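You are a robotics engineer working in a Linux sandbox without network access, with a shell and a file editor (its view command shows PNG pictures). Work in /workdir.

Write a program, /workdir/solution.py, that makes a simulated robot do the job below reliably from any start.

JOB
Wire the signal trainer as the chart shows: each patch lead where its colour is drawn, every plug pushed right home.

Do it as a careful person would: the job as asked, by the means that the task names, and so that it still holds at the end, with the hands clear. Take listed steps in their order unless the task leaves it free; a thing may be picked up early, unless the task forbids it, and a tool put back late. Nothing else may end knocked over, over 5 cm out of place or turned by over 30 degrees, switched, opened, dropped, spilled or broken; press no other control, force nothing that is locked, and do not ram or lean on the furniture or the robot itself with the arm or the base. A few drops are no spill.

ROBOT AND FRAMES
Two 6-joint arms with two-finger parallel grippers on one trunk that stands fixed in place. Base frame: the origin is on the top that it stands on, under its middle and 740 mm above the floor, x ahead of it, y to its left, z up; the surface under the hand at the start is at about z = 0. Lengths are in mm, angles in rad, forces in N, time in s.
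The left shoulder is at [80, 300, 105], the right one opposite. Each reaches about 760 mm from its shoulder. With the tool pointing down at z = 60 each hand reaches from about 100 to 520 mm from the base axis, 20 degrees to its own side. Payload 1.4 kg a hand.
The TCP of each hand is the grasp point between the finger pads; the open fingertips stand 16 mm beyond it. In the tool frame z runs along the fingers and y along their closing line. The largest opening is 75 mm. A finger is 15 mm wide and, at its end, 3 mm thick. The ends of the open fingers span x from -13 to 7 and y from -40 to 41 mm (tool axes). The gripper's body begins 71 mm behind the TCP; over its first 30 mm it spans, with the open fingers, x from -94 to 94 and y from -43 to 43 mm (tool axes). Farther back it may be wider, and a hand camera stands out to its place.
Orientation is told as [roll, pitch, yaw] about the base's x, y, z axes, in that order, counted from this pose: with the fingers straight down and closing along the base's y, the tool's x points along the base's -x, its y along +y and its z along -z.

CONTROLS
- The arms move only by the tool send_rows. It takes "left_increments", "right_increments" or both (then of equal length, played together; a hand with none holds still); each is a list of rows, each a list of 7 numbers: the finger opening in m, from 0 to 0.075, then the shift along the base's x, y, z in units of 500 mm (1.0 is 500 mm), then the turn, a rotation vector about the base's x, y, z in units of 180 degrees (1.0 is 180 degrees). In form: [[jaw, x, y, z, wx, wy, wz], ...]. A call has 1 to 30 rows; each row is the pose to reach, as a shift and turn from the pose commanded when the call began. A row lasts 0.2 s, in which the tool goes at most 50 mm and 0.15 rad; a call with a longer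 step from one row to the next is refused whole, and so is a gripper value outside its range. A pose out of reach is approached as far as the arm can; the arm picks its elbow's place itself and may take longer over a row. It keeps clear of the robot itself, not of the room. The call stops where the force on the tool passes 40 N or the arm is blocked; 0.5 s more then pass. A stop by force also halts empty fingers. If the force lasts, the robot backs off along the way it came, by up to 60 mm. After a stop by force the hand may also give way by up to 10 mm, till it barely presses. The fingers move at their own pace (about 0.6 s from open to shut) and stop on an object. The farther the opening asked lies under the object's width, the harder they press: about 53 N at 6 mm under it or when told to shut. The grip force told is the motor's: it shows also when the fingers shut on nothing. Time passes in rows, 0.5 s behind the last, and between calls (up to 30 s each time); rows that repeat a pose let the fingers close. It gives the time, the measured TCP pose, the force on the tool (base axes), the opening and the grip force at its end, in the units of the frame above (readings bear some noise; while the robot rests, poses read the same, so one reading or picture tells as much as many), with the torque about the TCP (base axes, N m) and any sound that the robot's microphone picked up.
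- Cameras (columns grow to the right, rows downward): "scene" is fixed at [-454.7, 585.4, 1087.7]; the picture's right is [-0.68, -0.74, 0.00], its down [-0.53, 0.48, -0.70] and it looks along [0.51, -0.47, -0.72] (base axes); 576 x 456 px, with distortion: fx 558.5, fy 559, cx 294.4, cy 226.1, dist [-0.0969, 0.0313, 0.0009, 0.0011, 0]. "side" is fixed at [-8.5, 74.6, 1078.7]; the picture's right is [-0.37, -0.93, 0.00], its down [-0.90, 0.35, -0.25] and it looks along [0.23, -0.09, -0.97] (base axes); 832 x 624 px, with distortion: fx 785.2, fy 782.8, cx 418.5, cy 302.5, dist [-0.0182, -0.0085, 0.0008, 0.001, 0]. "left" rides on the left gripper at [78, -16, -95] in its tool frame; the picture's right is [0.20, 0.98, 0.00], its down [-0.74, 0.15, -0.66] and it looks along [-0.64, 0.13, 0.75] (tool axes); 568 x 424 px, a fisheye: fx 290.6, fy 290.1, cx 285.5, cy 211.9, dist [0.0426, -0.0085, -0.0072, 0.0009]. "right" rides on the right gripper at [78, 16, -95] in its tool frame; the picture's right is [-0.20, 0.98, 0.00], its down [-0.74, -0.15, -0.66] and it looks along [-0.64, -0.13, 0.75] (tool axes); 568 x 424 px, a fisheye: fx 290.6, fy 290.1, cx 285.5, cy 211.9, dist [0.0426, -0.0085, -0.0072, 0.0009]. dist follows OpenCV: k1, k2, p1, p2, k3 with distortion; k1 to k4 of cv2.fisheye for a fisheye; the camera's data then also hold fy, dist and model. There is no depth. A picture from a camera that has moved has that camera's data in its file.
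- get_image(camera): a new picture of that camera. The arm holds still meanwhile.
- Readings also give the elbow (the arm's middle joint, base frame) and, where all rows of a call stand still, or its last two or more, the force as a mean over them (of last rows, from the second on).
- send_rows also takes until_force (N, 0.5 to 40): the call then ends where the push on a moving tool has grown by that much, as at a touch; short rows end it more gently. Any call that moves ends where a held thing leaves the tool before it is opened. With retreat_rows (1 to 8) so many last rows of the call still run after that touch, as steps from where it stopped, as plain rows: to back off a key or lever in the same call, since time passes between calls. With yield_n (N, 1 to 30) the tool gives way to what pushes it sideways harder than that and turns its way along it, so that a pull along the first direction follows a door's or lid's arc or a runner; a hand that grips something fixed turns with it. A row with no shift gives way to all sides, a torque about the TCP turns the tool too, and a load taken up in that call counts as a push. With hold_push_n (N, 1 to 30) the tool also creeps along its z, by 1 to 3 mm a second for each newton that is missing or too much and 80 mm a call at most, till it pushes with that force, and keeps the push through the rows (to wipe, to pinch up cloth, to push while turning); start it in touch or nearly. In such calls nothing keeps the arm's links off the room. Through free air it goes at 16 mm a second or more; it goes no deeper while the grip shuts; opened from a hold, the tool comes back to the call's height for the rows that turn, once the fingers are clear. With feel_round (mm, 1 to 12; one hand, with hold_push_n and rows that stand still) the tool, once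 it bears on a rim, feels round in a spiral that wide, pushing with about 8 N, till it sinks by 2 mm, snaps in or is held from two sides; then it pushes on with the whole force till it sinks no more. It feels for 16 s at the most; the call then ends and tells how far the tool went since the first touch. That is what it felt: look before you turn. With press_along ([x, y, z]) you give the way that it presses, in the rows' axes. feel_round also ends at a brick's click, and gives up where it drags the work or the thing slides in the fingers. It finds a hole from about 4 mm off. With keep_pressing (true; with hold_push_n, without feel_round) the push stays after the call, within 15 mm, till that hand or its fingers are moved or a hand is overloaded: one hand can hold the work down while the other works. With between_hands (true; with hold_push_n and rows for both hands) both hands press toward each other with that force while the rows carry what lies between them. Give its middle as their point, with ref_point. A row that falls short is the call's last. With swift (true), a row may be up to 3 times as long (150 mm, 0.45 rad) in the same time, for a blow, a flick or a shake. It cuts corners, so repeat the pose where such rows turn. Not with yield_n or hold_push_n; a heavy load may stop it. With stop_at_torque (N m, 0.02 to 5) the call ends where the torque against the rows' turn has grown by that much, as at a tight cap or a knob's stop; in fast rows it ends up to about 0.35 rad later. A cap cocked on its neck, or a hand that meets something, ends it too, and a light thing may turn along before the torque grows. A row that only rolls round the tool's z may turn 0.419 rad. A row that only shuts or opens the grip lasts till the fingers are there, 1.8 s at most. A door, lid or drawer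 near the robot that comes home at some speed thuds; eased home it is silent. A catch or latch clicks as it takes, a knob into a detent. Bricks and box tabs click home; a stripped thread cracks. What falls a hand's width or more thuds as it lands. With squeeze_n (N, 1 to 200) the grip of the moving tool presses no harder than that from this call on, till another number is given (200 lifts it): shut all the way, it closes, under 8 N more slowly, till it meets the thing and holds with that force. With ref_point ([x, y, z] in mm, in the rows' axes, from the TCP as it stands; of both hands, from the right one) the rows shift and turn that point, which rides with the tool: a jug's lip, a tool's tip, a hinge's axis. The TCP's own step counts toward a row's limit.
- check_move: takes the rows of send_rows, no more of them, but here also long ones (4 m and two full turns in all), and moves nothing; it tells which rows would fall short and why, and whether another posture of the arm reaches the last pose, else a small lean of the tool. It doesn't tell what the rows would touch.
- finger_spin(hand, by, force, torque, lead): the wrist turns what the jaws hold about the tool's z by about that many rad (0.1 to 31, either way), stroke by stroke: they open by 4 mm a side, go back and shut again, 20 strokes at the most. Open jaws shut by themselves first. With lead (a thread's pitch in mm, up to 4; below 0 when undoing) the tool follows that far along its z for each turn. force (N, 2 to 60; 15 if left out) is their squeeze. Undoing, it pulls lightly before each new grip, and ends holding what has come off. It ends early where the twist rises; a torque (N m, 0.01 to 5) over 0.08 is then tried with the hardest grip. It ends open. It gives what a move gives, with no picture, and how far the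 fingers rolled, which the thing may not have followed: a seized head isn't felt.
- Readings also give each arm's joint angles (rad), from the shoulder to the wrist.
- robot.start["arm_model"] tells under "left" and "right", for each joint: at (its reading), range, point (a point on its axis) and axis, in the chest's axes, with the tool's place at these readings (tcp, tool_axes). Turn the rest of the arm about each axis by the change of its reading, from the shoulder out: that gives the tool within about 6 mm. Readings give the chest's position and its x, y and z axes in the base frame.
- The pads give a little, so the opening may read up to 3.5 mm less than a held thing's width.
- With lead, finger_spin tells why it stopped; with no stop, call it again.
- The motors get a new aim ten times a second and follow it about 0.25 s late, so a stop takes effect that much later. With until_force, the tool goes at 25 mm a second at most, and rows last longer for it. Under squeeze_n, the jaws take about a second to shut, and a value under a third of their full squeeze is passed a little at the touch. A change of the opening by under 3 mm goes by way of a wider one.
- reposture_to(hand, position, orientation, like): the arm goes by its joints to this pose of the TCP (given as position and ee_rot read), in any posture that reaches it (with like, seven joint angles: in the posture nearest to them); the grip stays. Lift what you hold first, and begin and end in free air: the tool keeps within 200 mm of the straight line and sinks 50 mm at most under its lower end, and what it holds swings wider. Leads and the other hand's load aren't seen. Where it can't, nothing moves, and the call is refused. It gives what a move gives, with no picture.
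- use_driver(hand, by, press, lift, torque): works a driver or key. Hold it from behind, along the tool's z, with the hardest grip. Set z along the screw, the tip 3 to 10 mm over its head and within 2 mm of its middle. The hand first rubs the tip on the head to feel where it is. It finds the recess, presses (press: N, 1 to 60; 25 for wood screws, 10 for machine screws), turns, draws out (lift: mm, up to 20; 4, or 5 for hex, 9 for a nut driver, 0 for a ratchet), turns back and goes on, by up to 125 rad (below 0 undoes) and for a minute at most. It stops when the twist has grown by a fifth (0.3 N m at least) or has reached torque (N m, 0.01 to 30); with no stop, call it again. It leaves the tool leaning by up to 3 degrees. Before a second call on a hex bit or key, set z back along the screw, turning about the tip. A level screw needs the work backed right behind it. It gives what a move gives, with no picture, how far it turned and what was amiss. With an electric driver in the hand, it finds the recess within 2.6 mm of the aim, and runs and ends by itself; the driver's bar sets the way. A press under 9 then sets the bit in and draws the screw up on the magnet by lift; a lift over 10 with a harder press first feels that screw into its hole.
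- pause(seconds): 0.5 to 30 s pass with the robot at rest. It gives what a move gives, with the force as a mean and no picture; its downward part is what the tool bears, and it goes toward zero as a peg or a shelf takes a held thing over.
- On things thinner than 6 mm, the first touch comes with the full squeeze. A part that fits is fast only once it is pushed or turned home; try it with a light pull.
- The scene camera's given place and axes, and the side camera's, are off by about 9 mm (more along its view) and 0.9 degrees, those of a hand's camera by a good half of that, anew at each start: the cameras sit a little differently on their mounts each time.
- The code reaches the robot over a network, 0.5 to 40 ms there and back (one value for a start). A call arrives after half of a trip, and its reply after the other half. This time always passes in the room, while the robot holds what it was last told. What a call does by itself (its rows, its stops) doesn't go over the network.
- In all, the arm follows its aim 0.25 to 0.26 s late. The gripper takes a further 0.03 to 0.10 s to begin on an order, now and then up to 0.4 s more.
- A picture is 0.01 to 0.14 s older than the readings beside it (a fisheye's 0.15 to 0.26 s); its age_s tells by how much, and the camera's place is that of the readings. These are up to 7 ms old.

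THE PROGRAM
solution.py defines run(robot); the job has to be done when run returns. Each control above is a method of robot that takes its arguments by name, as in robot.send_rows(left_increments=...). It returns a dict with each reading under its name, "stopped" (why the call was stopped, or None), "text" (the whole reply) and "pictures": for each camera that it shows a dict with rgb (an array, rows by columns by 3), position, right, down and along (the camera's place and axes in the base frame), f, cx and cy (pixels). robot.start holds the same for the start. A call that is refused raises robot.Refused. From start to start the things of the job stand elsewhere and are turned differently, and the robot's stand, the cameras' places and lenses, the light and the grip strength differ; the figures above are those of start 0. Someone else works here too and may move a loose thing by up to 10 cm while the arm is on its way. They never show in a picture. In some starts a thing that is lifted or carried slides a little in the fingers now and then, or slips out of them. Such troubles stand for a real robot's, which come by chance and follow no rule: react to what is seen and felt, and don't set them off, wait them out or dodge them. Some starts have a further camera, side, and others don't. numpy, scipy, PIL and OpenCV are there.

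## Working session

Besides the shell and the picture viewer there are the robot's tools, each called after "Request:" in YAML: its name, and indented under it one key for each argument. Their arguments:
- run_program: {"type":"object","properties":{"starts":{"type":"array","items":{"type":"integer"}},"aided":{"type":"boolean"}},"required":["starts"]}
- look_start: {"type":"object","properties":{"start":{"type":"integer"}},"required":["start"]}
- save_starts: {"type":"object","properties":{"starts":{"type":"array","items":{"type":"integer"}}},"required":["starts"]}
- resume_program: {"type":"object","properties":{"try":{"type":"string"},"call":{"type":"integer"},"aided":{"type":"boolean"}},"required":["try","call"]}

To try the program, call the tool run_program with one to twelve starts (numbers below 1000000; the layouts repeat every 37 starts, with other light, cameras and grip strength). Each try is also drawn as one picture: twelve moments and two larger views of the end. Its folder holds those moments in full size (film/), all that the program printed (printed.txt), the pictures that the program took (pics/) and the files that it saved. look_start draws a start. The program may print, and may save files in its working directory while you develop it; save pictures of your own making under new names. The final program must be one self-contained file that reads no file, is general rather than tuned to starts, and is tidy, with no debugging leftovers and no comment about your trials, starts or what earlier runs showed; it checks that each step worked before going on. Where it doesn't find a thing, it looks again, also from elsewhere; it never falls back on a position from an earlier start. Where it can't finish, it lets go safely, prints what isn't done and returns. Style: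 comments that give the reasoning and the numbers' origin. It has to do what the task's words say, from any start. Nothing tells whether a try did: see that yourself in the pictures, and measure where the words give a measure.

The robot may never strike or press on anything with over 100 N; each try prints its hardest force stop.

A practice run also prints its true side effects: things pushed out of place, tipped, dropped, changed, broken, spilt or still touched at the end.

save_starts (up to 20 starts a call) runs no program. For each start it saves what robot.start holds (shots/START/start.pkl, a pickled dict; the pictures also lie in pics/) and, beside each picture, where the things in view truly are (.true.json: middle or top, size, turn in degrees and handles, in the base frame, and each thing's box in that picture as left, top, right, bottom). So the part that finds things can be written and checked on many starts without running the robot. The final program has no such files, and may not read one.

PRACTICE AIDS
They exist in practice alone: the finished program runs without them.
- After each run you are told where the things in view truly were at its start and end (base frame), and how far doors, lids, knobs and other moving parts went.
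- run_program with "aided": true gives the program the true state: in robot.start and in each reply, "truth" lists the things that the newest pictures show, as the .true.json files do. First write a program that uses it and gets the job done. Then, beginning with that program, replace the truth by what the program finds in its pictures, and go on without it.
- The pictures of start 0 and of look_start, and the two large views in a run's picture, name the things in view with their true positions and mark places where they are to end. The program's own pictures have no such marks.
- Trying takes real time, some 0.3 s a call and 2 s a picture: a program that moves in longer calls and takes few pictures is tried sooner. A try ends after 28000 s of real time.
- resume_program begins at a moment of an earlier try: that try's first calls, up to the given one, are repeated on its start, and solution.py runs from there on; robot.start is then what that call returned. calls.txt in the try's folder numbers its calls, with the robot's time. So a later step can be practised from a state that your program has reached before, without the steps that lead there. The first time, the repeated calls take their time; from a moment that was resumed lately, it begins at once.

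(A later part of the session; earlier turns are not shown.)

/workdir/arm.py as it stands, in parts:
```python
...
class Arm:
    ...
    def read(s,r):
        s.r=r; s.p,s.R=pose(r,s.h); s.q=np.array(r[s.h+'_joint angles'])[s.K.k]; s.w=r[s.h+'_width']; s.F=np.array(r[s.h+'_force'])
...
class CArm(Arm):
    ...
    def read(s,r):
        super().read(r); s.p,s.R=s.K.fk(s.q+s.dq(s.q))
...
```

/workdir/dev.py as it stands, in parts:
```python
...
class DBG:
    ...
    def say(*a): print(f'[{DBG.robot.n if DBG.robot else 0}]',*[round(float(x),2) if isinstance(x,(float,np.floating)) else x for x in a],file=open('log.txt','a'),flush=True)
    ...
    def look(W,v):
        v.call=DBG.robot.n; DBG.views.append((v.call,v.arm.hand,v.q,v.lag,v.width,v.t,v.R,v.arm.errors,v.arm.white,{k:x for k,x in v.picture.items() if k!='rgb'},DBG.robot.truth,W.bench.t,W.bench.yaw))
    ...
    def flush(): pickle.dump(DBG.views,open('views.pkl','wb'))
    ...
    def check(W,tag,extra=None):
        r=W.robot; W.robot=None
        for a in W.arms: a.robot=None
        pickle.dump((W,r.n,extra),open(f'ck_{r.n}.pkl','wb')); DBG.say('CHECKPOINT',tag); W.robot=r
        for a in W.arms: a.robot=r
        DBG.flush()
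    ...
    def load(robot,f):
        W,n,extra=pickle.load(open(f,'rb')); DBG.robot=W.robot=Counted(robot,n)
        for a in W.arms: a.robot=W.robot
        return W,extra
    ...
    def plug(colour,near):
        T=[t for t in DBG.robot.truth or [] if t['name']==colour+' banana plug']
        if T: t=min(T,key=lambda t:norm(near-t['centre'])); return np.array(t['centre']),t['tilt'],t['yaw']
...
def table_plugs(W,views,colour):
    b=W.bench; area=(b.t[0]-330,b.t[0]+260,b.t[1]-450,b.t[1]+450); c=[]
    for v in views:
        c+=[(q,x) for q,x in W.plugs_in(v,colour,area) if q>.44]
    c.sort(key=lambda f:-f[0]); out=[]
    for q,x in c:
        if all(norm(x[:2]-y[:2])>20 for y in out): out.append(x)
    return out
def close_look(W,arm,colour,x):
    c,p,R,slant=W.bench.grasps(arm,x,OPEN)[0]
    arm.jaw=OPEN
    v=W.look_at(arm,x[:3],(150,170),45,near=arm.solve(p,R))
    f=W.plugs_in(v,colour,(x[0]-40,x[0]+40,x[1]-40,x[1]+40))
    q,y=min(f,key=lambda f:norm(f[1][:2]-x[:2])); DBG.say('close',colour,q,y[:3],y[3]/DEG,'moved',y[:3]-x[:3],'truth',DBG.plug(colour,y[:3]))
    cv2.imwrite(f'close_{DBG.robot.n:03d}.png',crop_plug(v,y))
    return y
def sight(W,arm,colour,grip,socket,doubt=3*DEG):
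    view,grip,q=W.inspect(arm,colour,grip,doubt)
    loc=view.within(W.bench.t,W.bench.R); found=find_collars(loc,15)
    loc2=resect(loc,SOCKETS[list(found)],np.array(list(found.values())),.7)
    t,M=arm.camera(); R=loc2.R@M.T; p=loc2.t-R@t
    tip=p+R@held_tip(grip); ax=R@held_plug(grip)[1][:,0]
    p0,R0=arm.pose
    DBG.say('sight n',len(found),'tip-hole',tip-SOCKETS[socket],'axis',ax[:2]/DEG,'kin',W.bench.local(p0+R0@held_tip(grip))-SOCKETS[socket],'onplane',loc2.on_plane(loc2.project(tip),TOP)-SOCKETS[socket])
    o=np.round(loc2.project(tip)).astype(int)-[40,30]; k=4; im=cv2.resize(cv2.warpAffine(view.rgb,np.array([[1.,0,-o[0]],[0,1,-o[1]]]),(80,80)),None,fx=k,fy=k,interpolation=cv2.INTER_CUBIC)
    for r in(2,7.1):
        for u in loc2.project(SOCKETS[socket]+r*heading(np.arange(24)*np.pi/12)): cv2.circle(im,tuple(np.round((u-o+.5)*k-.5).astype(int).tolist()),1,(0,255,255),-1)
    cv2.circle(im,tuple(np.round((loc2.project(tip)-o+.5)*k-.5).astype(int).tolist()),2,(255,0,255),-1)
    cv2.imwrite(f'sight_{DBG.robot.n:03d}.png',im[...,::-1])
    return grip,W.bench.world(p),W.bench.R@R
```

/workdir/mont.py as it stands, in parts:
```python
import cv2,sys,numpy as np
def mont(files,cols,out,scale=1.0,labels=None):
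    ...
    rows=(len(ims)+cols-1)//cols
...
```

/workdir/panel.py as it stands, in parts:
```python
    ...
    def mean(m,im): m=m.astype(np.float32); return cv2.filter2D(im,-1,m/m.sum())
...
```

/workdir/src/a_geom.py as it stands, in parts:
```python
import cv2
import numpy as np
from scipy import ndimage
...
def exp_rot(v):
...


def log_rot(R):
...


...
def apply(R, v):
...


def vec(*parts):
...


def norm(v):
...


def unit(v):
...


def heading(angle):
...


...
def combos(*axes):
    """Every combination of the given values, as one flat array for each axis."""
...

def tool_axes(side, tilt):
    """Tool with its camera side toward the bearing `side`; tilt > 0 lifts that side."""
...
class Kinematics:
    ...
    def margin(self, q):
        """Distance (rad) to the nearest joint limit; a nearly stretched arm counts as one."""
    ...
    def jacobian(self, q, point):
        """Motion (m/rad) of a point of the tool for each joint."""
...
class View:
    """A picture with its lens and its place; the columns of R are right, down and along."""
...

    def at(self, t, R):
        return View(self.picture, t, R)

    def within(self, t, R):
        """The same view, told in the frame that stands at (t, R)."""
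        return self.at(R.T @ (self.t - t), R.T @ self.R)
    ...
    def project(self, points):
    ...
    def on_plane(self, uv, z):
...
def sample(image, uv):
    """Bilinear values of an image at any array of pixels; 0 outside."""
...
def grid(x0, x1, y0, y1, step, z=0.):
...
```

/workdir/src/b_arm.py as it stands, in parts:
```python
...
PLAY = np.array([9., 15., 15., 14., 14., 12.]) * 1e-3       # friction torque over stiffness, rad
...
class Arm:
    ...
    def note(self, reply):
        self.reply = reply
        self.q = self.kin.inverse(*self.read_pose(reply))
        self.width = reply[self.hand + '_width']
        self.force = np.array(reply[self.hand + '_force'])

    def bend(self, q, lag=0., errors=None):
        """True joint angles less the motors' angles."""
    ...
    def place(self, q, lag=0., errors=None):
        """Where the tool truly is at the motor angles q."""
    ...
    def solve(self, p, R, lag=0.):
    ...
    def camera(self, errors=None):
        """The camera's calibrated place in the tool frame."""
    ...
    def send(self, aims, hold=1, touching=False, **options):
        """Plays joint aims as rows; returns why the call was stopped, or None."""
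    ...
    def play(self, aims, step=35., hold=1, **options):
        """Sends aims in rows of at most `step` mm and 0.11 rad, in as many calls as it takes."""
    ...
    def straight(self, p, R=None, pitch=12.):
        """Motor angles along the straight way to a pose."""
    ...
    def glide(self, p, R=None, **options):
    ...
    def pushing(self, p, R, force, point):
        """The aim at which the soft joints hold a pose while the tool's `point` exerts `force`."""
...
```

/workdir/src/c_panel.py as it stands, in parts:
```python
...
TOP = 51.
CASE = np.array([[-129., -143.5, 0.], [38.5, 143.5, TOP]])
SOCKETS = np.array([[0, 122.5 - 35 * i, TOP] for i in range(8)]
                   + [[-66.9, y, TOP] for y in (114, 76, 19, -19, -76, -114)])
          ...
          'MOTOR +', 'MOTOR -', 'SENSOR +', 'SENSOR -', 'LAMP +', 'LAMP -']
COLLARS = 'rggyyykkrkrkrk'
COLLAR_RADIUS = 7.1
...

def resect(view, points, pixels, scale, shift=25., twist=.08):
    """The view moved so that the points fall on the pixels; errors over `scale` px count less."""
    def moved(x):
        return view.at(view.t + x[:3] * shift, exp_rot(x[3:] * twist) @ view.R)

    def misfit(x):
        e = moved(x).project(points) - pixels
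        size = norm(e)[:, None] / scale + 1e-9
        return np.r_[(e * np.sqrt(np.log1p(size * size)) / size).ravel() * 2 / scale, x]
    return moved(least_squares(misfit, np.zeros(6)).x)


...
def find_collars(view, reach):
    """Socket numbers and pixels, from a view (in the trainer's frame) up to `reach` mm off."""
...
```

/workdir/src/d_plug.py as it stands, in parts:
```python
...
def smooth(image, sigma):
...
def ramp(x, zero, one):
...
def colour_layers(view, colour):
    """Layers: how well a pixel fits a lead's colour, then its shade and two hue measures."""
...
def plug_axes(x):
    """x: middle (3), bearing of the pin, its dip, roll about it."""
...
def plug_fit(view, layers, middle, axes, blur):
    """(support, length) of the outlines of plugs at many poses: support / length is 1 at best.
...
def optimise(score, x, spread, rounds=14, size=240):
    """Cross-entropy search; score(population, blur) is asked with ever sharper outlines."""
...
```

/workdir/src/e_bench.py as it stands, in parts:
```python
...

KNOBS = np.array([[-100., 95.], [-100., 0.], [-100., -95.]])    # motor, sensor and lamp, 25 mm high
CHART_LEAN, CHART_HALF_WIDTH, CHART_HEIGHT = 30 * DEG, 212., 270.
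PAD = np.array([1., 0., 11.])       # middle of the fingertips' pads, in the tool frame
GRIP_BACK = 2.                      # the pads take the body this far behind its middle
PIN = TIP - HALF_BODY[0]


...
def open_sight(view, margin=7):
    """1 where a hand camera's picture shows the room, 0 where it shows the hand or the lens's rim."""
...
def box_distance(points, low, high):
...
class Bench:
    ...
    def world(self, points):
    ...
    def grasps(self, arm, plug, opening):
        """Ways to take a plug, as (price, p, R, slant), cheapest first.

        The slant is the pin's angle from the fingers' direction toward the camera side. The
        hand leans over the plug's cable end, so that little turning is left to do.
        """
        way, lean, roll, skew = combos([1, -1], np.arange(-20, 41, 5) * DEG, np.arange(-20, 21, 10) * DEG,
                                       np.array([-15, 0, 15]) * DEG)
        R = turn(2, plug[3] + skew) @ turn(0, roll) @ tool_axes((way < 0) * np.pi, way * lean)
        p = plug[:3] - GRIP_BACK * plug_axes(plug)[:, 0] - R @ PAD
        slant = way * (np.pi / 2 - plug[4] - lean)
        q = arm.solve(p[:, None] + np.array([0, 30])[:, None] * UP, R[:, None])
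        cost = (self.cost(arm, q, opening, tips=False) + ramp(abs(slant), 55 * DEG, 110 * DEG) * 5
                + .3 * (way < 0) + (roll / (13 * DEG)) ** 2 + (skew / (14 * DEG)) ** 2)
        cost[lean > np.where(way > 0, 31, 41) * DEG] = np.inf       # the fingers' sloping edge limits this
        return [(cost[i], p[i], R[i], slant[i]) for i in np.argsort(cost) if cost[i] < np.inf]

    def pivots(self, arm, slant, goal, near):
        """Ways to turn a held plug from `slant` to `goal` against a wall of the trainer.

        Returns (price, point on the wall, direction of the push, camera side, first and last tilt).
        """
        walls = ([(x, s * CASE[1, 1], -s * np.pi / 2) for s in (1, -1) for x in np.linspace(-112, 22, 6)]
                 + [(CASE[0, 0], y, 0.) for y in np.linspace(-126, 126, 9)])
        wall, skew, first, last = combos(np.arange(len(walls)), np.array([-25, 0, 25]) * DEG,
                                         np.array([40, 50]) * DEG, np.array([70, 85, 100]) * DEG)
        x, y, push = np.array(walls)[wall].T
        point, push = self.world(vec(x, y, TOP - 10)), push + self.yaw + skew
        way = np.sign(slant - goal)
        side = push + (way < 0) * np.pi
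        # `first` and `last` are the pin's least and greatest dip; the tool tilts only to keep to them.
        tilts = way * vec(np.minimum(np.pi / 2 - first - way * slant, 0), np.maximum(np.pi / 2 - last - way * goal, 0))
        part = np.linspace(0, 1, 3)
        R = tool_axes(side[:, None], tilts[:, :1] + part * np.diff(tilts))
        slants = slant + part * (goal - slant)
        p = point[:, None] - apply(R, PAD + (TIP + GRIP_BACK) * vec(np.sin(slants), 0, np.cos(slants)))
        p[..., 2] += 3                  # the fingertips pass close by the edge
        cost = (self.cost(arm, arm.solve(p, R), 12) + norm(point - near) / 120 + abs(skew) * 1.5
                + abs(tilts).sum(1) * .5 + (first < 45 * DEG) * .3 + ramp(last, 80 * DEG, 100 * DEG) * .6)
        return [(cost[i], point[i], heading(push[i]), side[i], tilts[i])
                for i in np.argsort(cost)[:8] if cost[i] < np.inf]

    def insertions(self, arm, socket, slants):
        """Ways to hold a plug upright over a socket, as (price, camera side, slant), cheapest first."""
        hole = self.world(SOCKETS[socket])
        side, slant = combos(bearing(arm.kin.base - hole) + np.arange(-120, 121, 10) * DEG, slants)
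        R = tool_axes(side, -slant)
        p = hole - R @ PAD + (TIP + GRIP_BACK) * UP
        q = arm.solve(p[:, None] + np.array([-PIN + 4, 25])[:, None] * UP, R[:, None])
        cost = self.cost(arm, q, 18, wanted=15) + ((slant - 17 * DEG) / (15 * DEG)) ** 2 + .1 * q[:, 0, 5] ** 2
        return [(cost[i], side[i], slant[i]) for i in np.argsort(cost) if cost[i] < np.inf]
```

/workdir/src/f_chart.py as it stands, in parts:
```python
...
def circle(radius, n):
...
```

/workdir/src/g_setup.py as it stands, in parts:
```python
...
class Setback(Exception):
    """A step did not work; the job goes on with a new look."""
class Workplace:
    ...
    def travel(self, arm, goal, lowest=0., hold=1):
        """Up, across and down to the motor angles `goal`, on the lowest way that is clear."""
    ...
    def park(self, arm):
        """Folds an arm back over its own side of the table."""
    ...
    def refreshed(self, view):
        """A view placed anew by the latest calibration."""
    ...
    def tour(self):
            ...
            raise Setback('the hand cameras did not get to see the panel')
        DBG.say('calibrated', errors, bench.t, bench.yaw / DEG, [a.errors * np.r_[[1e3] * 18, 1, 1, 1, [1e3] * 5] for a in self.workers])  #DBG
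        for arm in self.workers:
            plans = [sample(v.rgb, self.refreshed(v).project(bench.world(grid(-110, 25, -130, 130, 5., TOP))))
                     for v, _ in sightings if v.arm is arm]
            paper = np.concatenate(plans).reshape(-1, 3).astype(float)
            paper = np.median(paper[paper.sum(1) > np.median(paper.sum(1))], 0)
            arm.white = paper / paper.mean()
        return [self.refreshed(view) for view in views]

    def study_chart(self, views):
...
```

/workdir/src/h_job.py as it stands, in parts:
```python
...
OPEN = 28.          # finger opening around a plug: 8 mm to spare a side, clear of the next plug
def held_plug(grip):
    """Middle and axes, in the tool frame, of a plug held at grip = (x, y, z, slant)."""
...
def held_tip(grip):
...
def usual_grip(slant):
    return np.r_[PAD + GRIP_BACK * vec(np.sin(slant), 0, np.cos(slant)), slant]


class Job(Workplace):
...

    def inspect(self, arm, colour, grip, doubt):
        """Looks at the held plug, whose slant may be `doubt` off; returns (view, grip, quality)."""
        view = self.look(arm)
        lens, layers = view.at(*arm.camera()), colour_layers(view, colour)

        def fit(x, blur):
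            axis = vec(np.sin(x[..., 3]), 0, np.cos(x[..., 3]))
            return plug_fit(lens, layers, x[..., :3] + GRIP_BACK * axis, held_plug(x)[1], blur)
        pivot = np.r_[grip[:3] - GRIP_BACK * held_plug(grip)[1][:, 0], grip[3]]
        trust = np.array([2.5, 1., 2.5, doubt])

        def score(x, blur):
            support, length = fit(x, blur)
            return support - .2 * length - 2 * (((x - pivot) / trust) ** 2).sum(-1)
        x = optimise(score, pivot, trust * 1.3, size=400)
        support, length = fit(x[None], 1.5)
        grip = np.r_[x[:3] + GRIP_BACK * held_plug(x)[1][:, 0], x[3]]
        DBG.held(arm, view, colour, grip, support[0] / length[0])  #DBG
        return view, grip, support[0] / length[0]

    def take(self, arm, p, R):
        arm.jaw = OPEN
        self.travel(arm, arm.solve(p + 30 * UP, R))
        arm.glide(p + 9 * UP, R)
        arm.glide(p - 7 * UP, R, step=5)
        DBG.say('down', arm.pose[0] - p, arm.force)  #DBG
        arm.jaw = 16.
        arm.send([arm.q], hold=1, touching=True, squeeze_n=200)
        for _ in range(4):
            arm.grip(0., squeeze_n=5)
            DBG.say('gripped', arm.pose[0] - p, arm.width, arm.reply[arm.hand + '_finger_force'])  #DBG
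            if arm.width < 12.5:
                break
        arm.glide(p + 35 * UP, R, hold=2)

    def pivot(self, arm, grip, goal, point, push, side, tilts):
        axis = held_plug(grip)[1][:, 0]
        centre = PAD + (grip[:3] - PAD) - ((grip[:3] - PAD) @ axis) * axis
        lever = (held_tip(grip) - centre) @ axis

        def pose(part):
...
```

Request:
resume_program:
  try: "020_start0"
  call: 75

```text
start 0: the program ran to its end; ended at 250 s after 51 calls; force stops 0; side effects: yellow patch a is still touched; picture: runs/024_start0/film.png
truly, at the start (base frame, mm): red patch lead middle [176.0, 173.0, 3.0]; red banana plug middle [140.0, 76.0, 6.0], turned -105.0 degrees; red banana plug middle [179.0, 69.0, 6.0], turned -107.0 degrees; green patch lead middle [174.0, -263.0, 3.0]; green banana plug middle [128.0, -171.0, 6.0], turned -65.0 degrees; green banana plug middle [166.0, -160.0, 6.0], turned -74.0 degrees; yellow patch lead middle [316.0, 271.0, 3.0]; yellow banana plug middle [323.0, 168.0, 6.0], turned -59.0 degrees; yellow banana plug middle [362.0, 178.0, 6.0], turned -78.0 degrees; white patch lead middle [393.0, -386.0, 4.0]; white banana plug middle [339.0, -294.0, 6.0], turned -90.0 degrees; white banana plug middle [378.0, -286.0, 6.0], turned 125.0 degrees; blue patch lead middle [456.0, 305.0, 3.0]; blue banana plug middle [407.0, 214.0, 6.0], turned -110.0 degrees; blue banana plug middle [445.0, 202.0, 6.0], turned -102.0 degrees; black patch lead middle [447.0, -365.0, 4.0]
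truly, at the end (base frame, mm): red patch lead middle [176.0, 173.0, 3.0]; red banana plug middle [140.0, 76.0, 6.0], turned -105.0 degrees; red banana plug middle [179.0, 69.0, 6.0], turned -107.0 degrees; green patch lead middle [174.0, -263.0, 3.0]; green banana plug middle [128.0, -171.0, 6.0], turned -65.0 degrees; green banana plug middle [166.0, -160.0, 6.0], turned -74.0 degrees; yellow patch lead middle [261.0, 98.0, 93.0]; yellow banana plug middle [291.0, 77.0, 149.0], turned -173.0 degrees; yellow banana plug middle [356.0, 169.0, 8.0], turned -63.0 degrees; white patch lead middle [393.0, -386.0, 4.0]; white banana plug middle [339.0, -294.0, 6.0], turned -90.0 degrees; white banana plug middle [378.0, -286.0, 6.0], turned 125.0 degrees; blue patch lead middle [456.0, 305.0, 3.0]; blue banana plug middle [407.0, 214.0, 6.0], turned -110.0 degrees; blue banana plug middle [445.0, 202.0, 6.0], turned -102.0 degrees; black patch lead middle [447.0, -365.0, 4.0]
```

```bash
cd /workdir; cat $(ls -d runs/* | tail -1)/log.txt
```

```text
[76] up [0. 0. 0. 0. 0. 0.] [0. 0. 0.] [-1.6  0.5 -3.9]
[77] null [ 0.  0. -2. 26.  0.  0.] [-4.9  4.3 -0.1] [-2.2  0.9 -4.2]
[78] null [ 0.  0. -2. 26.  0.  0.] [-4.8  4.4  0. ] [-2.7  1.7 -3.1]
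[79] null [ 0.  0. -2. 26.  0.  0.] [-4.8  4.4  0.1] [-2.7  1.  -3.7]
[80] null [ 0.  0. -2. 26.  2.  0.] [-4.7  4.4  0.2] [-2.9  1.3 -3.5]
[81] null [ 0.  0. -4. 26.  2.  0.] [-4.6  4.4  0.3] [-2.5  1.8 -4.2]
[82] null [ 0.  0. -4. 26.  2.  0.] [-4.6  4.4  0.4] [-3.1  0.4 -3.4]
[83] null10 [-2.  0. -4. 26.  2.  0.] [-4.3  4.3  0.6] [-2.2  1.2 -2.6]
[84] pause [-3.7  4.3  1.2]
[86] one [ -5. -29.  -6.  57.   2.  -2.] [-9.9 11.   9.6] [-0.5  0.1 -0.4]
[88] one [ -7. -26.  -6.  62.   2.  -3.] [-10.8  12.2   8.9] [-2.3  1.  -1. ]
[90] one [-12. -24.  -6.  66.   2.  -9.] [-9.6 14.5  8.5] [-1.6  1.  -2.8]
[92] one [-12. -24.  -9.  76.   2. -10.] [-11.   15.7   9.4] [-3.8  2.7 -4.1]
[94] one [ -9. -15. -26.  87.   2.  -9.] [-10.9  13.8  11.1] [-3.   3.2 -3.5]
[96] one [-12. -22. -26.  78.   2.  -9.] [-8.9 13.8 12.9] [-2.7  0.2 -2. ]
[98] one+5 [-12. -19. -26.  59.   2.  -9.] [-5.2 10.5 12. ] [-0.4  0.8  0.8]
[100] one+5 [-10. -31. -21.  59.   2.  -9.] [-6.9 11.1 14.3] [ 0.1 -0.6  2.6]
[102] one+5 [-10. -26. -20.  64.   2.  -9.] [-7.6 12.1 12.5] [-0.3  1.4 -0.1]
[104] one+5 [ -9. -12. -21.  66.   2.  -9.] [-7.7 11.   8.2] [-3.6  2.9 -2.4]
[106] one+5 [ -9. -10. -21.  55.   2.  -9.] [-5.9  9.4  7.8] [-2.6  3.4 -1.5]
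[108] one+5 [ -9. -17. -21.  64.   2.  -9.] [-7.3 11.1  9.7] [-2.   2.5 -0.8]
[110] slow [ -9. -22. -21.  64.   2.  -9.] [-7.8 11.  11.9] [-2.7  2.6 -1.3]
[112] slow [ -9. -24. -23.  64.   2.  -9.] [-7.4 11.4 12.5] [-2.7  3.5 -1.7]
[114] slow [ -9. -28. -23.  62.   2.  -9.] [-7.7 11.1 13.7] [-1.7  2.1  0.9]
[116] slow [ -9. -26. -25.  62.   4.  -9.] [-7.3 10.9 13.4] [-1.4  1.3 -0.1]
[118] slow [ -9. -26. -25.  66.   4.  -9.] [-7.5 11.3 13.3] [-2.2  2.7 -0.9]
[120] slow [ -9. -21. -25.  66.   4.  -9.] [-7.5 11.1 12. ] [-3.9  3.4 -3.1]
[121] loop [ -9. -22. -25.  68.   4.  -9.] [-7.6 11.5 12.5] [-2.5  2.3 -1.1]
[122] loop [-12. -21. -26.  68.   4.  -9.] [-7.2 11.9 12.3] [-3.6  2.8 -2.3]
[123] loop [ -9. -24. -26.  68.   4.  -9.] [-7.7 11.6 13. ] [-2.7  3.1 -1. ]
[124] loop [ -9. -26. -26.  68.   4.  -9.] [-7.8 11.7 13.7] [-2.6  2.2 -1.4]
[125] loop [ -9. -28. -25.  61.   4.  -9.] [-6.7 10.6 14.3] [-1.7  0.4  0.3]
[126] loop [-10. -26. -26.  68.   4.  -9.] [-7.4 11.5 13.6] [-3.4  1.9 -1.6]
```

```bash
cd /workdir; cat > solution.py <<'EOF'
import sys
sys.path.insert(0,'/workdir')
from dev import *
def run(robot):
    W,(grip,side)=DBG.load(robot,'/workdir/runs/020_start0/ck_75.pkl')
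    arm=W.arms[0]; colour='yellow'; socket=8; hole=W.bench.world(SOCKETS[socket])
    grip=np.r_[6.0,.6,16.8,11.5*DEG]; tip=held_tip(grip); R=tool_axes(side,-grip[3])
    def where():
        p,R0=arm.place(arm.q); return p+R0@tip
    def need(goal):
        dq=np.zeros(6); dq[[1,3,4]]=np.linalg.solve(arm.kin.jacobian(arm.q,tip)[:,[1,3,4]]*1e3,goal-where()); return dq
    wrist=np.array([0,0,0,1,1,0.])
    def attempt(goal,mode):
        p,R0=arm.pose; arm.glide(p+22*UP); arm.glide(goal+8*UP-R@tip,R,step=5)
        errs=[]
        for k in range(4):
            dq=need(goal)*wrist; errs.append(norm(dq)*190)
            if k and errs[-1]<.5: break
            aim=arm.q+arm.lag+dq
            if mode=='edge':
                if k==0: aim=np.where(wrist,arm.q+dq+PLAY,aim)
                rows=[aim-.06*wrist]*2+[aim-a*wrist for a in (.04,.025,.018,.012,.008,.004,0)]
            else:
                if k==0: aim=np.where(wrist,arm.q+dq,aim)
                rows=[aim+a*1e-3*wrist for a in np.repeat([32,-27,23,-20,17,-14,11,-8],2)]+[aim]
            arm.send(rows,touching=True)
        e=norm(need(goal)*wrist)*190
        aim=arm.q+arm.lag-(PLAY*wrist if mode=='edge' else 0)
        end=aim.copy(); end[1]=arm.q[1]+need(goal-2*UP)[1]+PLAY[1]
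        arm.send([aim]+list(np.linspace(aim,end,7)[1:]),touching=True)
        DBG.say(mode,np.array(errs),round(e,1),'landing',where()-goal,'miss',norm(need(goal)*wrist)*190)
    rng=np.random.default_rng(1)
    for mode in('edge','dither'):
        for k in range(7): attempt(hole+vec(*rng.uniform(-25,25,2),35),mode)
EOF
```

```text
(no output)
```

Request:
resume_program:
  try: "020_start0"
  call: 75

```text
start 0: the program ran to its end; ended at 390 s after 84 calls; force stops 0; side effects: yellow patch a is still touched; picture: runs/025_start0/film.png
truly, at the start (base frame, mm): red patch lead middle [176.0, 173.0, 3.0]; red banana plug middle [140.0, 76.0, 6.0], turned -105.0 degrees; red banana plug middle [179.0, 69.0, 6.0], turned -107.0 degrees; green patch lead middle [174.0, -263.0, 3.0]; green banana plug middle [128.0, -171.0, 6.0], turned -65.0 degrees; green banana plug middle [166.0, -160.0, 6.0], turned -74.0 degrees; yellow patch lead middle [316.0, 271.0, 3.0]; yellow banana plug middle [323.0, 168.0, 6.0], turned -59.0 degrees; yellow banana plug middle [362.0, 178.0, 6.0], turned -78.0 degrees; white patch lead middle [393.0, -386.0, 4.0]; white banana plug middle [339.0, -294.0, 6.0], turned -90.0 degrees; white banana plug middle [378.0, -286.0, 6.0], turned 125.0 degrees; blue patch lead middle [456.0, 305.0, 3.0]; blue banana plug middle [407.0, 214.0, 6.0], turned -110.0 degrees; blue banana plug middle [445.0, 202.0, 6.0], turned -102.0 degrees; black patch lead middle [447.0, -365.0, 4.0]
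truly, at the end (base frame, mm): red patch lead middle [176.0, 173.0, 3.0]; red banana plug middle [140.0, 76.0, 6.0], turned -105.0 degrees; red banana plug middle [179.0, 69.0, 6.0], turned -107.0 degrees; green patch lead middle [174.0, -263.0, 3.0]; green banana plug middle [128.0, -171.0, 6.0], turned -65.0 degrees; green banana plug middle [166.0, -160.0, 6.0], turned -74.0 degrees; yellow patch lead middle [258.0, 89.0, 81.0]; yellow banana plug middle [297.0, 57.0, 116.0], turned -173.0 degrees; yellow banana plug middle [352.0, 165.0, 8.0], turned -62.0 degrees; white patch lead middle [393.0, -386.0, 4.0]; white banana plug middle [339.0, -294.0, 6.0], turned -90.0 degrees; white banana plug middle [378.0, -286.0, 6.0], turned 125.0 degrees; blue patch lead middle [456.0, 305.0, 3.0]; blue banana plug middle [407.0, 214.0, 6.0], turned -110.0 degrees; blue banana plug middle [445.0, 202.0, 6.0], turned -102.0 degrees; black patch lead middle [447.0, -365.0, 4.0]
```

```bash
cd /workdir; cat $(ls -d runs/* | tail -1)/log.txt
```

```text
[81] edge [1.4 1.1 0.6 0.3] 0.3 landing [0.9 0.4 1. ] miss 0.85
[85] edge [0.6 0.2] 0.2 landing [-0.4  0.8 -0.7] miss 0.55
[90] edge [0.4 1.4 0.3] 0.3 landing [ 0.1 -0.5  0.4] miss 0.38
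[94] edge [1.7 0.3] 0.3 landing [0.3 0.5 1.3] miss 0.56
[101] edge [1.1 2.1 1.4 1.6] 0.9 landing [ 0.8 -0.7 -2.8] miss 0.84
[108] edge [0.2 2.6 1.  1.2] 0.4 landing [ 0.4 -0.5  4.3] miss 0.26
[115] edge [1.3 1.2 1.  0.9] 0.9 landing [ 1.1 -1.  -0.2] miss 0.99
[122] dither [0.4 2.2 0.6 0.6] 0.7 landing [ 0.3 -1.   1.4] miss 0.71
[127] dither [1.6 2.2 0.1] 0.1 landing [-0.2 -0.3  1.9] miss 0.29
[132] dither [1.1 2.5 0.3] 0.3 landing [ 0.2  0.6 -2. ] miss 0.5
[138] dither [1.  1.6 0.7 0.4] 0.4 landing [ 0.6  0.5 -1.2] miss 0.66
[145] dither [1.9 1.4 0.7 0.8] 0.7 landing [-0.7  1.3  0.8] miss 1.06
[152] dither [0.9 0.9 1.8 2.4] 0.6 landing [-0.6  0.5 -0.9] miss 0.5
[159] dither [0.7 1.9 1.2 1.3] 1.8 landing [ 2.  -2.2  2. ] miss 1.88
```

```bash
cd /workdir; cat > t11.py <<'EOF'
from dev import *
import sys
ims=[]
for f in ('runs/014_start0/ck_45.pkl','runs/014_start3/ck_25.pkl'):
    W,n,views=pickle.load(open(f,'rb')); L=[]
    for v in views:
        loc=v.within(W.bench.t,W.bench.R); fo=find_collars(loc,15)
        if len(fo)>=8:
            l=resect(loc,SOCKETS[list(fo)],np.array(list(fo.values())),.7); l.sight=v.sight; L.append(l)
    def ortho(z):
        sp=grid(-129,38.5,-143.5,143.5,.5,z); S=[]
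        for l in L:
            uv=l.project(sp); g=np.log(sample(l.rgb.astype(np.float32).mean(-1),uv)+10); m=sample(l.sight,uv)>.9
            g=smooth(g,1)-smooth(g*m,8)/(smooth(m.astype(np.float32),8)+1e-6)
            S.append(np.ma.array(g,mask=~m))
        return sp,np.ma.stack(S)
    for z in (47,48,49,49.5,50,50.5,51,52):
        sp,S=ortho(z); med=np.ma.median(S,0); d=np.minimum(abs(S-med),.3).mean(0)
        far=(norm(sp[...,None,:2]-SOCKETS[:,:2]).min(-1)>11)&(norm(sp[...,None,:2]-KNOBS).min(-1)>30)&(abs(sp[...,1])<138)&(sp[...,0]>-124)&(sp[...,0]<33)
        r=norm(sp[...,None,:2]-SOCKETS[:,:2]).min(-1)
        print(z,round(float(d[far].mean()),5),round(float(d[(r>5.5)&(r<9)].mean()),4),round(float(d[r<3.5].mean()),4))
    sp,S=ortho(50); ims.append(np.clip(160+200*np.ma.median(S,0).filled(0),0,255).astype(np.uint8)[::-1,::-1])
cv2.imwrite('v/a.png',np.vstack(ims))
EOF
python3 t11.py
```

```text
47 0.03228 0.1085 0.1315
48 0.02807 0.1089 0.1248
49 0.02325 0.1022 0.1145
49.5 0.02034 0.0941 0.1094
50 0.01705 0.0809 0.1023
50.5 0.01386 0.0632 0.0903
51 0.01243 0.0505 0.0772
52 0.0178 0.0795 0.0892
47 0.0347 0.1198 0.1274
48 0.0308 0.1208 0.1258
49 0.02598 0.114 0.1211
49.5 0.02287 0.1056 0.1179
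50 0.01905 0.0917 0.114
50.5 0.01485 0.0711 0.1036
51 0.01238 0.0546 0.0875
52 0.0191 0.0886 0.096
```

View /workdir/v/a.png

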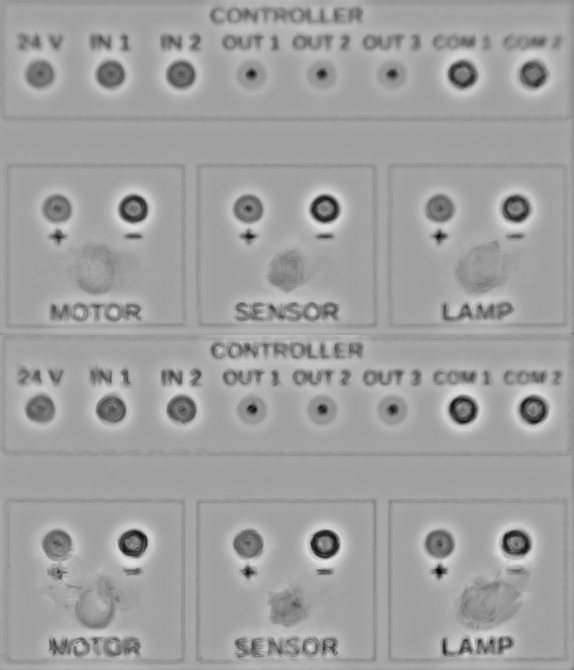

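```bash
cd /workdir; cat >> src/c_panel.py <<'EOF'


class Print:
    """The panel's lettering as the cameras saw it while bare: a landmark once plugs hide the collars."""
    STEP, HALF = .5, 18                 # mm per pixel; pixels from a patch's middle to its edge

    def __init__(self, views):
        self.spots = grid(CASE[0, 0] - 15, CASE[1, 0] + 15, CASE[0, 1] - 15, CASE[1, 1] + 15, self.STEP, TOP)
        self.ink = np.ma.median(np.ma.stack([self.plan(view) for view in views]), 0).filled(0).astype(np.float32)
        flat = ((norm(self.spots[..., None, :2] - KNOBS).min(-1) > 24)
                & (box_distance(self.spots * [1, 1, .5], *CASE) < -9))
        corners = cv2.goodFeaturesToTrack(self.ink, 110, .02, 15, mask=flat.astype(np.uint8), blockSize=15)
        self.marks = corners[:, 0, ::-1].astype(int)

    def plan(self, view):
        uv = view.project(self.spots)
        shade = np.log(sample(view.rgb.min(-1).astype(np.float32), uv) + 25)
        seen = (sample(view.sight, uv) > .9).astype(np.float32)
        return np.ma.array(smooth(shade, .8) - smooth(shade * seen, 10) / (smooth(seen, 10) + 1e-6), mask=seen == 0)

    def matches(self, view, reach):
        """Points of the print, and the pixels at which they show within `reach` mm of the expected."""
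        plan, points, pixels = self.plan(view).filled(0).astype(np.float32), [], []
        a, b = self.HALF, self.HALF + int(reach / self.STEP)
        for i, j in self.marks:
            window = plan[i - b:i + b + 1, j - b:j + b + 1]
            score = cv2.matchTemplate(window, self.ink[i - a:i + a + 1, j - a:j + a + 1], cv2.TM_CCOEFF_NORMED)
            u, v = np.unravel_index(score.argmax(), score.shape)
            if score[u, v] > .75 and 0 < min(u, v) and max(u, v) < len(score) - 1:
                low, high = score[[u - 1, u], [v, v - 1]], score[[u + 1, u], [v, v + 1]]
                peak = [u, v] + .5 * (low - high) / (low + high - 2 * score[u, v] - 1e-9)
                points.append(self.spots[i, j])
                pixels.append(view.project(self.spots[i, j] + vec(*(peak - b + a) * self.STEP, 0)))
        return np.array(points), np.array(pixels)

    def register(self, view):
        """A view (in the trainer's frame) moved to where it truly was, or None if too little shows."""
        moved = view
        for reach, scale in ((12, 2.), (3, .5)):
            points, pixels = self.matches(moved, reach)
            if len(points) < 6:
                return None
            moved = resect(view, points, pixels, scale, 4., .015, moved)
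        return moved if (norm(moved.project(points) - pixels) < 1).sum() >= 6 else None
EOF
python3 - <<'EOF'
s=open('src/c_panel.py').read()
s=s.replace('''def resect(view, points, pixels, scale, shift=25., twist=.08):''','''def resect(view, points, pixels, scale, shift=25., twist=.08, guess=None):''')
s=s.replace('''    return moved(least_squares(misfit, np.zeros(6)).x)''','''    guess = guess or view
    return moved(least_squares(misfit, np.r_[(guess.t - view.t) / shift, log_rot(guess.R @ view.R.T) / twist]).x)''')
s=s.replace("COLLARS = ","KNOBS = np.array([[-100., 95.], [-100., 0.], [-100., -95.]])    # motor, sensor and lamp, 25 mm high\nCOLLARS = ",1)
open('src/c_panel.py','w').write(s)
s=open('src/e_bench.py').read()
s=s.replace("KNOBS = np.array([[-100., 95.], [-100., 0.], [-100., -95.]])    # motor, sensor and lamp, 25 mm high\n","")
open('src/e_bench.py','w').write(s)
s=open('src/a_geom.py').read()
s=s.replace('''    def at(self, t, R):
        return View(self.picture, t, R)
''','''    def at(self, t, R):
        view = copy.copy(self)
        view.t, view.R = t, R
        return view
''').replace("import cv2\n","import copy\n\nimport cv2\n",1)
open('src/a_geom.py','w').write(s)
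s=open('src/g_setup.py').read()
s=s.replace('''        return [self.refreshed(view) for view in views]
''','''        placed = [resect(self.refreshed(view).within(bench.t, bench.R), SOCKETS[list(found)],
                         np.array(list(found.values())), .7, 4., .015) for view, found in sightings]
        self.print = Print(placed)
        return [self.refreshed(view) for view in views]
''')
open('src/g_setup.py','w').write(s)
EOF
cat >> dev.py <<'EOF'
def add_print(W,views):
    L=[]
    for v in views:
        loc=v.within(W.bench.t,W.bench.R); fo=find_collars(loc,15)
        if len(fo)>=6: L.append(resect(loc,SOCKETS[list(fo)],np.array(list(fo.values())),.7,4,.015))
    W.print=Print(L); return L
def load_views(run,W):
    out=[]
    V=pickle.load(open(run+'/views.pkl','rb')); files=[f for f in sorted(glob.glob(run+'/pics/*.png')) if ('left' in f or 'right' in f) and '/000_' not in f][-len(V):]
    for (call,hand,q,lag,width,t,R,errors,white,pic,truth,bt,byaw),f in zip(V,files):
        pic=dict(pic,rgb=np.ascontiguousarray(cv2.imread(f)[...,::-1])); v=View(pic,t,R); v.arm=W.arms[hand=='right']; v.q,v.lag,v.width,v.call,v.truth,v.file=q,lag,width,call,truth,f; v.sight=open_sight(v); out.append(v)
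    return out
EOF
cat > t12.py <<'EOF'
from dev import *
W,n,views=pickle.load(open('runs/014_start0/ck_45.pkl','rb')); t0=time.time(); L=add_print(W,views); print(time.time()-t0,len(W.print.marks))
for v in views[::2]+load_views('runs/020_start0',W):
    loc=v.within(W.bench.t,W.bench.R); t0=time.time(); m=W.print.register(loc); dt=time.time()-t0
    if m is None: print(None); continue
    fo=find_collars(loc,15); pts,px=W.print.matches(m,3)
    print(len(pts),round(dt,2),'res',np.median(norm(m.project(pts)-px)).round(2),'moved',m.t-loc.t,'collars',len(fo),np.median([norm(m.project(SOCKETS[i])-u) for i,u in fo.items()]).round(2) if fo else '')
EOF
python3 t12.py
```

```text
4.653311252593994 62
57 0.11 res 0.06 moved [-0.9  0.4 -0.9] collars 14 0.04
50 0.11 res 0.06 moved [-0.9  0.5  0.2] collars 11 0.06
30 0.1 res 0.11 moved [-1.4 -0.6 -0.2] collars 7 0.17
23 0.1 res 0.11 moved [-0.9  0.2  0.4] collars 6 0.07
59 0.11 res 0.09 moved [-0.5  0.4 -0.5] collars 13 0.07
32 0.1 res 0.04 moved [-1.2 -1.6 -0.6] collars 6 0.06
59 0.1 res 0.08 moved [-1.2 -1.1 -0.4] collars 9 0.09
42 0.1 res 0.1 moved [-1.  -0.6 -0.2] collars 9 0.09
30 0.1 res 0.1 moved [-1.1 -0.5  0.8] collars 7 0.07
52 0.1 res 0.1 moved [-0.8 -0.8  0.2] collars 13 0.1
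None
47 0.1 res 0.08 moved [0.9 0.3 0.1] collars 11 0.08
48 0.11 res 0.08 moved [  3.6   0.3 -10.9] collars 10 0.06
None
```

```bash
cd /workdir; python3 - <<'EOF'
s=open('src/e_bench.py').read()
s=s.replace('''GRIP_BACK = 2.                      # the pads take the body this far behind its middle
PIN = TIP - HALF_BODY[0]
''','''PIN = TIP - HALF_BODY[0]
''')
s=s.replace("p = plug[:3] - GRIP_BACK * plug_axes(plug)[:, 0] - R @ PAD","p = plug[:3] - R @ PAD")
s=s.replace("p = hole - R @ PAD + (TIP + GRIP_BACK) * UP","p = hole - R @ PAD + TIP * UP")
old=s[s.index("    def pivots(self"):s.index("    def insertions(self")]
new='''    def pivots(self, arm, slant, goal, near):
        """Ways to turn a held plug from `slant` to `goal` against a wall of the trainer.

        The pin's tip stays on one spot while the hand swings up and in, until the plug's body
        lies against the wall. Returns (price, direction of the push, p, R, tip) along that swing.
        """
        walls = ([(x, s * CASE[1, 1], -s * np.pi / 2) for s in (1, -1) for x in np.linspace(-112, 22, 6)]
                 + [(CASE[0, 0], y, 0.) for y in np.linspace(-126, 126, 9)])
        wall, skew, dip = combos(np.arange(len(walls)), np.array([-20, 0, 20]) * DEG, np.array([35, 42, 50]) * DEG)
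        x, y, push = np.array(walls)[wall].T
        # At the end the fingertips pass just over the top edge.
        spot, push = self.world(vec(x, y, TOP + 7 - TIP)), push + self.yaw + skew
        way, part = np.sign(slant - goal), np.linspace(0, 1, 9)
        last = way * 5 * DEG - goal     # the plug ends some 5 degrees short of upright
        first = way * np.minimum(np.pi / 2 - dip - way * slant, way * last)
        R = tool_axes(push[:, None] + (way < 0) * np.pi, first[:, None] + part * (last - first[:, None]))
        slants = slant + part * (goal - slant)
        tip = PAD + TIP * vec(np.sin(slants), 0, np.cos(slants))
        p = spot[:, None] - 3 * heading(push)[:, None] - apply(R, tip)
        cost = (self.cost(arm, arm.solve(p[:, :7:2] + 3 * UP, R[:, :7:2]), 12) + norm(spot - near) / 120
                + abs(skew) * 2 + ramp(dip, 50 * DEG, 35 * DEG) ** 2)
        cost[arm.kin.margin(arm.solve(p[:, -1], R[:, -1])) < .035] = np.inf
        return [(cost[i], heading(push[i]), p[i], R[i], tip) for i in np.argsort(cost)[:8] if cost[i] < np.inf]

'''
s=s.replace(old,new)
open('src/e_bench.py','w').write(s)

s=open('src/b_arm.py').read()
s+='''
    def align(self, point, goal):
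        """Turns the wrist until the shoulder alone can lower the tool's `point` onto `goal`.

        The large joints stick and slip by 2 to 4 mm at the tool, the wrist by less than 1 mm if it
        always comes slowly from the same side. Returns the joints' remaining changes.
        """
        wrist, used = np.array([0, 0, 0, 1, 1, 0]), [1, 3, 4]
        for attempt in range(6):
            (p, R), change = self.pose, np.zeros(6)
            change[used] = np.linalg.solve(self.kin.jacobian(self.q, point)[:, used] * 1e3, goal - p - R @ point)
            if attempt == 5 or attempt and norm(change * wrist) < .003:
                return change
            lead = self.lag if attempt else np.where(wrist, PLAY, self.lag)
            aim = self.q + lead + change * wrist
            self.send([aim - back * wrist for back in (.06, .06, .04, .025, .018, .012, .008, .004, 0)], touching=True)
'''
open('src/b_arm.py','w').write(s)

s=open('src/h_job.py').read()
s=s[:s.index("    def inspect(")]
s=s.replace("    return np.r_[PAD + GRIP_BACK * vec(np.sin(slant), 0, np.cos(slant)), slant]","    return np.r_[PAD, slant]")
s+='''    def inspect(self, arm, colour, grip, doubt):
        """Looks at the held plug, whose grip may be `doubt` off; returns (view, grip, quality)."""
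        view = self.look(arm)
        lens, layers = view.at(*arm.camera()), colour_layers(view, colour)

        def score(x, blur):
            support, length = plug_fit(lens, layers, *held_plug(x), blur)
            return support - .2 * length - 2 * (((x - grip) / doubt) ** 2).sum(-1)
        grip = optimise(score, grip, 1.3 * doubt, size=400)
        support, length = plug_fit(lens, layers, *held_plug(grip[None]), 1.5)
        DBG.held(arm, view, colour, grip, support[0] / length[0])  #DBG
        return view, grip, support[0] / length[0]

    def take(self, arm, p, R):
        """Grips a lying plug so lightly that it can still be turned between the pads."""
        arm.jaw = OPEN
        self.travel(arm, arm.solve(p + 30 * UP, R))
        arm.glide(p + 9 * UP, R, step=8)
        arm.glide(p - 7 * UP, R, step=5)
        DBG.say('down', arm.pose[0] - p, arm.force)  #DBG
        arm.jaw = 16.
        arm.send([arm.q], touching=True, squeeze_n=200)
        for _ in range(4):
            arm.grip(0., squeeze_n=5)
            DBG.say('gripped', arm.pose[0] - p, arm.width, arm.squeeze)  #DBG
            if arm.width < 12.5:
                break
        arm.glide(p + 35 * UP, R)

    def pivot(self, arm, push, p, R, tip):
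        self.travel(arm, arm.solve(p[0] - 14 * push + 5 * UP, R[0]), 75)
        # The pads resist turning with about 15 mm times their squeeze.
        force = (1.5 + .9 * arm.squeeze) * ramp(np.arange(len(p)), 0, 4)
        q = arm.solve(p, R)
        lead = PLAY * np.clip(np.diff(q, axis=0, prepend=[arm.q]) / .004, -1, 1)
        aims = [arm.pushing(*way, f * push, t) for *way, t, f in zip(p, R, tip, force)] + lead
        arm.play(aims, step=6, hold=3, touching=True)
        DBG.say('pivot', force[-1], 'short', (p[-1] - arm.pose[0]) @ push, (p[-1] - arm.pose[0])[2], arm.width, arm.squeeze, arm.force)  #DBG
        arm.play([arm.q, *arm.straight(arm.pose[0] - 18 * push + 12 * UP)], hold=2)

    def sight_socket(self, arm, view, grip, socket):
        """Where the socket's mouth lies in the arm's own coordinates, and the plug's true direction."""
        bench = self.bench
        local = view.within(bench.t, bench.R)
        placed = self.print.register(local)
        if placed is None:
            raise Setback('the panel does not show')
        mouth = view.t + view.R @ placed.R.T @ (SOCKETS[socket] - placed.t)
        up = view.R @ placed.R.T @ UP
        DBG.sight(self, arm, view, placed, grip, socket, mouth, up)  #DBG
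        return mouth, up

    def insert(self, arm, colour, grip, socket, side):
        hole = self.bench.world(SOCKETS[socket])
        R = tool_axes(side, -grip[3])
        self.travel(arm, arm.solve(hole + 18 * UP - R @ held_tip(grip), R), 125, hold=2)
        view, grip, quality = self.inspect(arm, colour, grip, np.array([1., .5, 1., 3 * DEG]))
        mouth, up = self.sight_socket(arm, view, grip, socket)
        for attempt in range(4):
            tip, R = held_tip(grip), exp_rot(np.cross(UP, up)) @ tool_axes(side, -grip[3])
            arm.glide(mouth + 8 * UP - R @ tip, R, step=5)
            change = arm.align(tip, mouth)
            start = arm.q + arm.lag - PLAY * [0, 0, 0, 1, 1, 0]
            end = start.copy()
            end[1] = arm.q[1] + change[1] + PLAY[1] + .016 / abs(arm.kin.jacobian(arm.q, tip)[2, 1])
            arm.send(np.linspace(start, end, 9), touching=True)
            p, R0 = arm.pose
            DBG.say('peck', norm(change[3:5]) * 190, p + R0 @ tip - mouth, arm.force, arm.reply.get('heard'))  #DBG
            view, _, _ = self.inspect(arm, colour, grip, np.array([1., .5, 1., 3 * DEG]))  #DBG
            self.sight_socket(arm, view, grip, socket)  #DBG
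            if (p + R0 @ tip - mouth)[2] < -6.5:
                break
            grip = grip - np.r_[1.5 * unit(tip - arm.mount.t), 0]
            arm.play([arm.q], touching=True, hold=0)
            arm.glide(mouth + 18 * UP - R @ tip, R)
        else:
            raise Setback('missed')
        here = p + R0 @ tip
        home = vec(here[0], here[1], mouth[2] - PIN)
        aims = [arm.pushing(home - R0 @ tip, R0, -f * UP, tip) for f in (5, 10, 15, 20, 25)]
        arm.play(aims, step=6, hold=2, touching=True)
        p, R0 = arm.pose
        DBG.say('home', p + R0 @ tip - mouth, arm.force, arm.reply.get('heard'))  #DBG
        arm.play([arm.q], touching=True, hold=1)
        view, _, _ = self.inspect(arm, colour, grip, np.array([1., .5, 1., 3 * DEG]))  #DBG
        self.sight_socket(arm, view, grip, socket)  #DBG
        self.bench.seated[socket] = colour
        arm.grip(22., squeeze_n=200)
        p, R = arm.pose
        arm.glide(p + 45 * UP, R, step=12)
'''
s=s.replace('''        grip = optimise(score, grip, 1.3 * doubt, size=400)
        support, length = plug_fit(lens, layers, *held_plug(grip[None]), 1.5)
        DBG.held(arm, view, colour, grip, support[0] / length[0])  #DBG
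        return view, grip, support[0] / length[0]''','''        best = optimise(score, grip, 1.3 * doubt, size=400)
        support, length = plug_fit(lens, layers, *held_plug(best[None]), 1.5)
        DBG.held(arm, view, colour, best, support[0] / length[0])  #DBG
        return view, best, support[0] / length[0]''')
open('src/h_job.py','w').write(s)
s=open('src/b_arm.py').read()
s=s.replace("        self.force = np.array(reply[self.hand + '_force'])\n","        self.force = np.array(reply[self.hand + '_force'])\n        self.squeeze = reply[self.hand + '_finger_force']\n")
open('src/b_arm.py','w').write(s)
s=open('dev.py').read()
s=s[:s.index("def sight(W,arm")]+s[s.index("def add_print"):]
s+='''
def _sight(W,arm,view,loc2,grip,socket,mouth,up):
    t,M=arm.camera(); R=loc2.R@M.T; p=loc2.t-R@t
    tip=p+R@held_tip(grip); ax=R@held_plug(grip)[1][:,0]
    DBG.say('sight',socket,'tip-hole',tip-SOCKETS[socket],'axis',ax[:2]/DEG,'mouth-kin',mouth-W.bench.world(SOCKETS[socket]),'onplane',(loc2.on_plane(loc2.project(tip),TOP)-SOCKETS[socket])[:2])
    o=np.round(loc2.project(tip)).astype(int)-[55,45]; k=3; im=cv2.resize(cv2.warpAffine(view.rgb,np.array([[1.,0,-o[0]],[0,1,-o[1]]]),(110,110)),None,fx=k,fy=k,interpolation=cv2.INTER_CUBIC)
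    for r in(2,7.1):
        for u in loc2.project(SOCKETS[socket]+r*heading(np.arange(24)*np.pi/12)): cv2.circle(im,tuple(np.round((u-o+.5)*k-.5).astype(int).tolist()),1,(0,255,255),-1)
    cv2.circle(im,tuple(np.round((loc2.project(tip)-o+.5)*k-.5).astype(int).tolist()),2,(255,0,255),-1)
    cv2.imwrite(f'sight_{DBG.robot.n:03d}.png',im[...,::-1])
DBG.sight=staticmethod(_sight)
def one_plug(W,arm,colour,x,socket):
    x=close_look(W,arm,colour,x)
    c,p,R,slant=W.bench.grasps(arm,x,OPEN)[0]; DBG.say('grasp',c,p,slant/DEG)
    W.take(arm,p,R)
    c,side,goal=W.bench.insertions(arm,socket,np.arange(5,40,5)*DEG)[0]
    pv=W.bench.pivots(arm,slant,goal,x[:3])[0]; DBG.say('pivot plan',pv[0],pv[1],pv[2][0],'goal',goal/DEG)
    W.pivot(arm,*pv[1:])
    v,grip,q=W.inspect(arm,colour,usual_grip(goal),np.array([3,1,3,15*DEG]))
    arm.grip(0.,squeeze_n=200)
    c,side,_=W.bench.insertions(arm,socket,[grip[3]])[0]
    W.insert(arm,colour,grip,socket,side)
'''
open('dev.py','w').write(s)
EOF
cat > solution.py <<'EOF'
import sys
sys.path.insert(0,'/workdir')
from dev import *
def run(robot):
  try:
    W,views=DBG.load(robot,'/workdir/runs/014_start0/ck_45.pkl'); add_print(W,views)
    colour='yellow'; arm=W.arms[0]
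    P=sorted(table_plugs(W,views,colour),key=lambda x:x[0])
    one_plug(W,arm,colour,P[0],8); DBG.check(W,'one',views)
    one_plug(W,arm,colour,P[1],3); DBG.check(W,'two',views)
    W.look(arm); W.park(arm); robot.get_image(camera='side')
  finally: DBG.flush()
EOF
```

```text
(no output)
```

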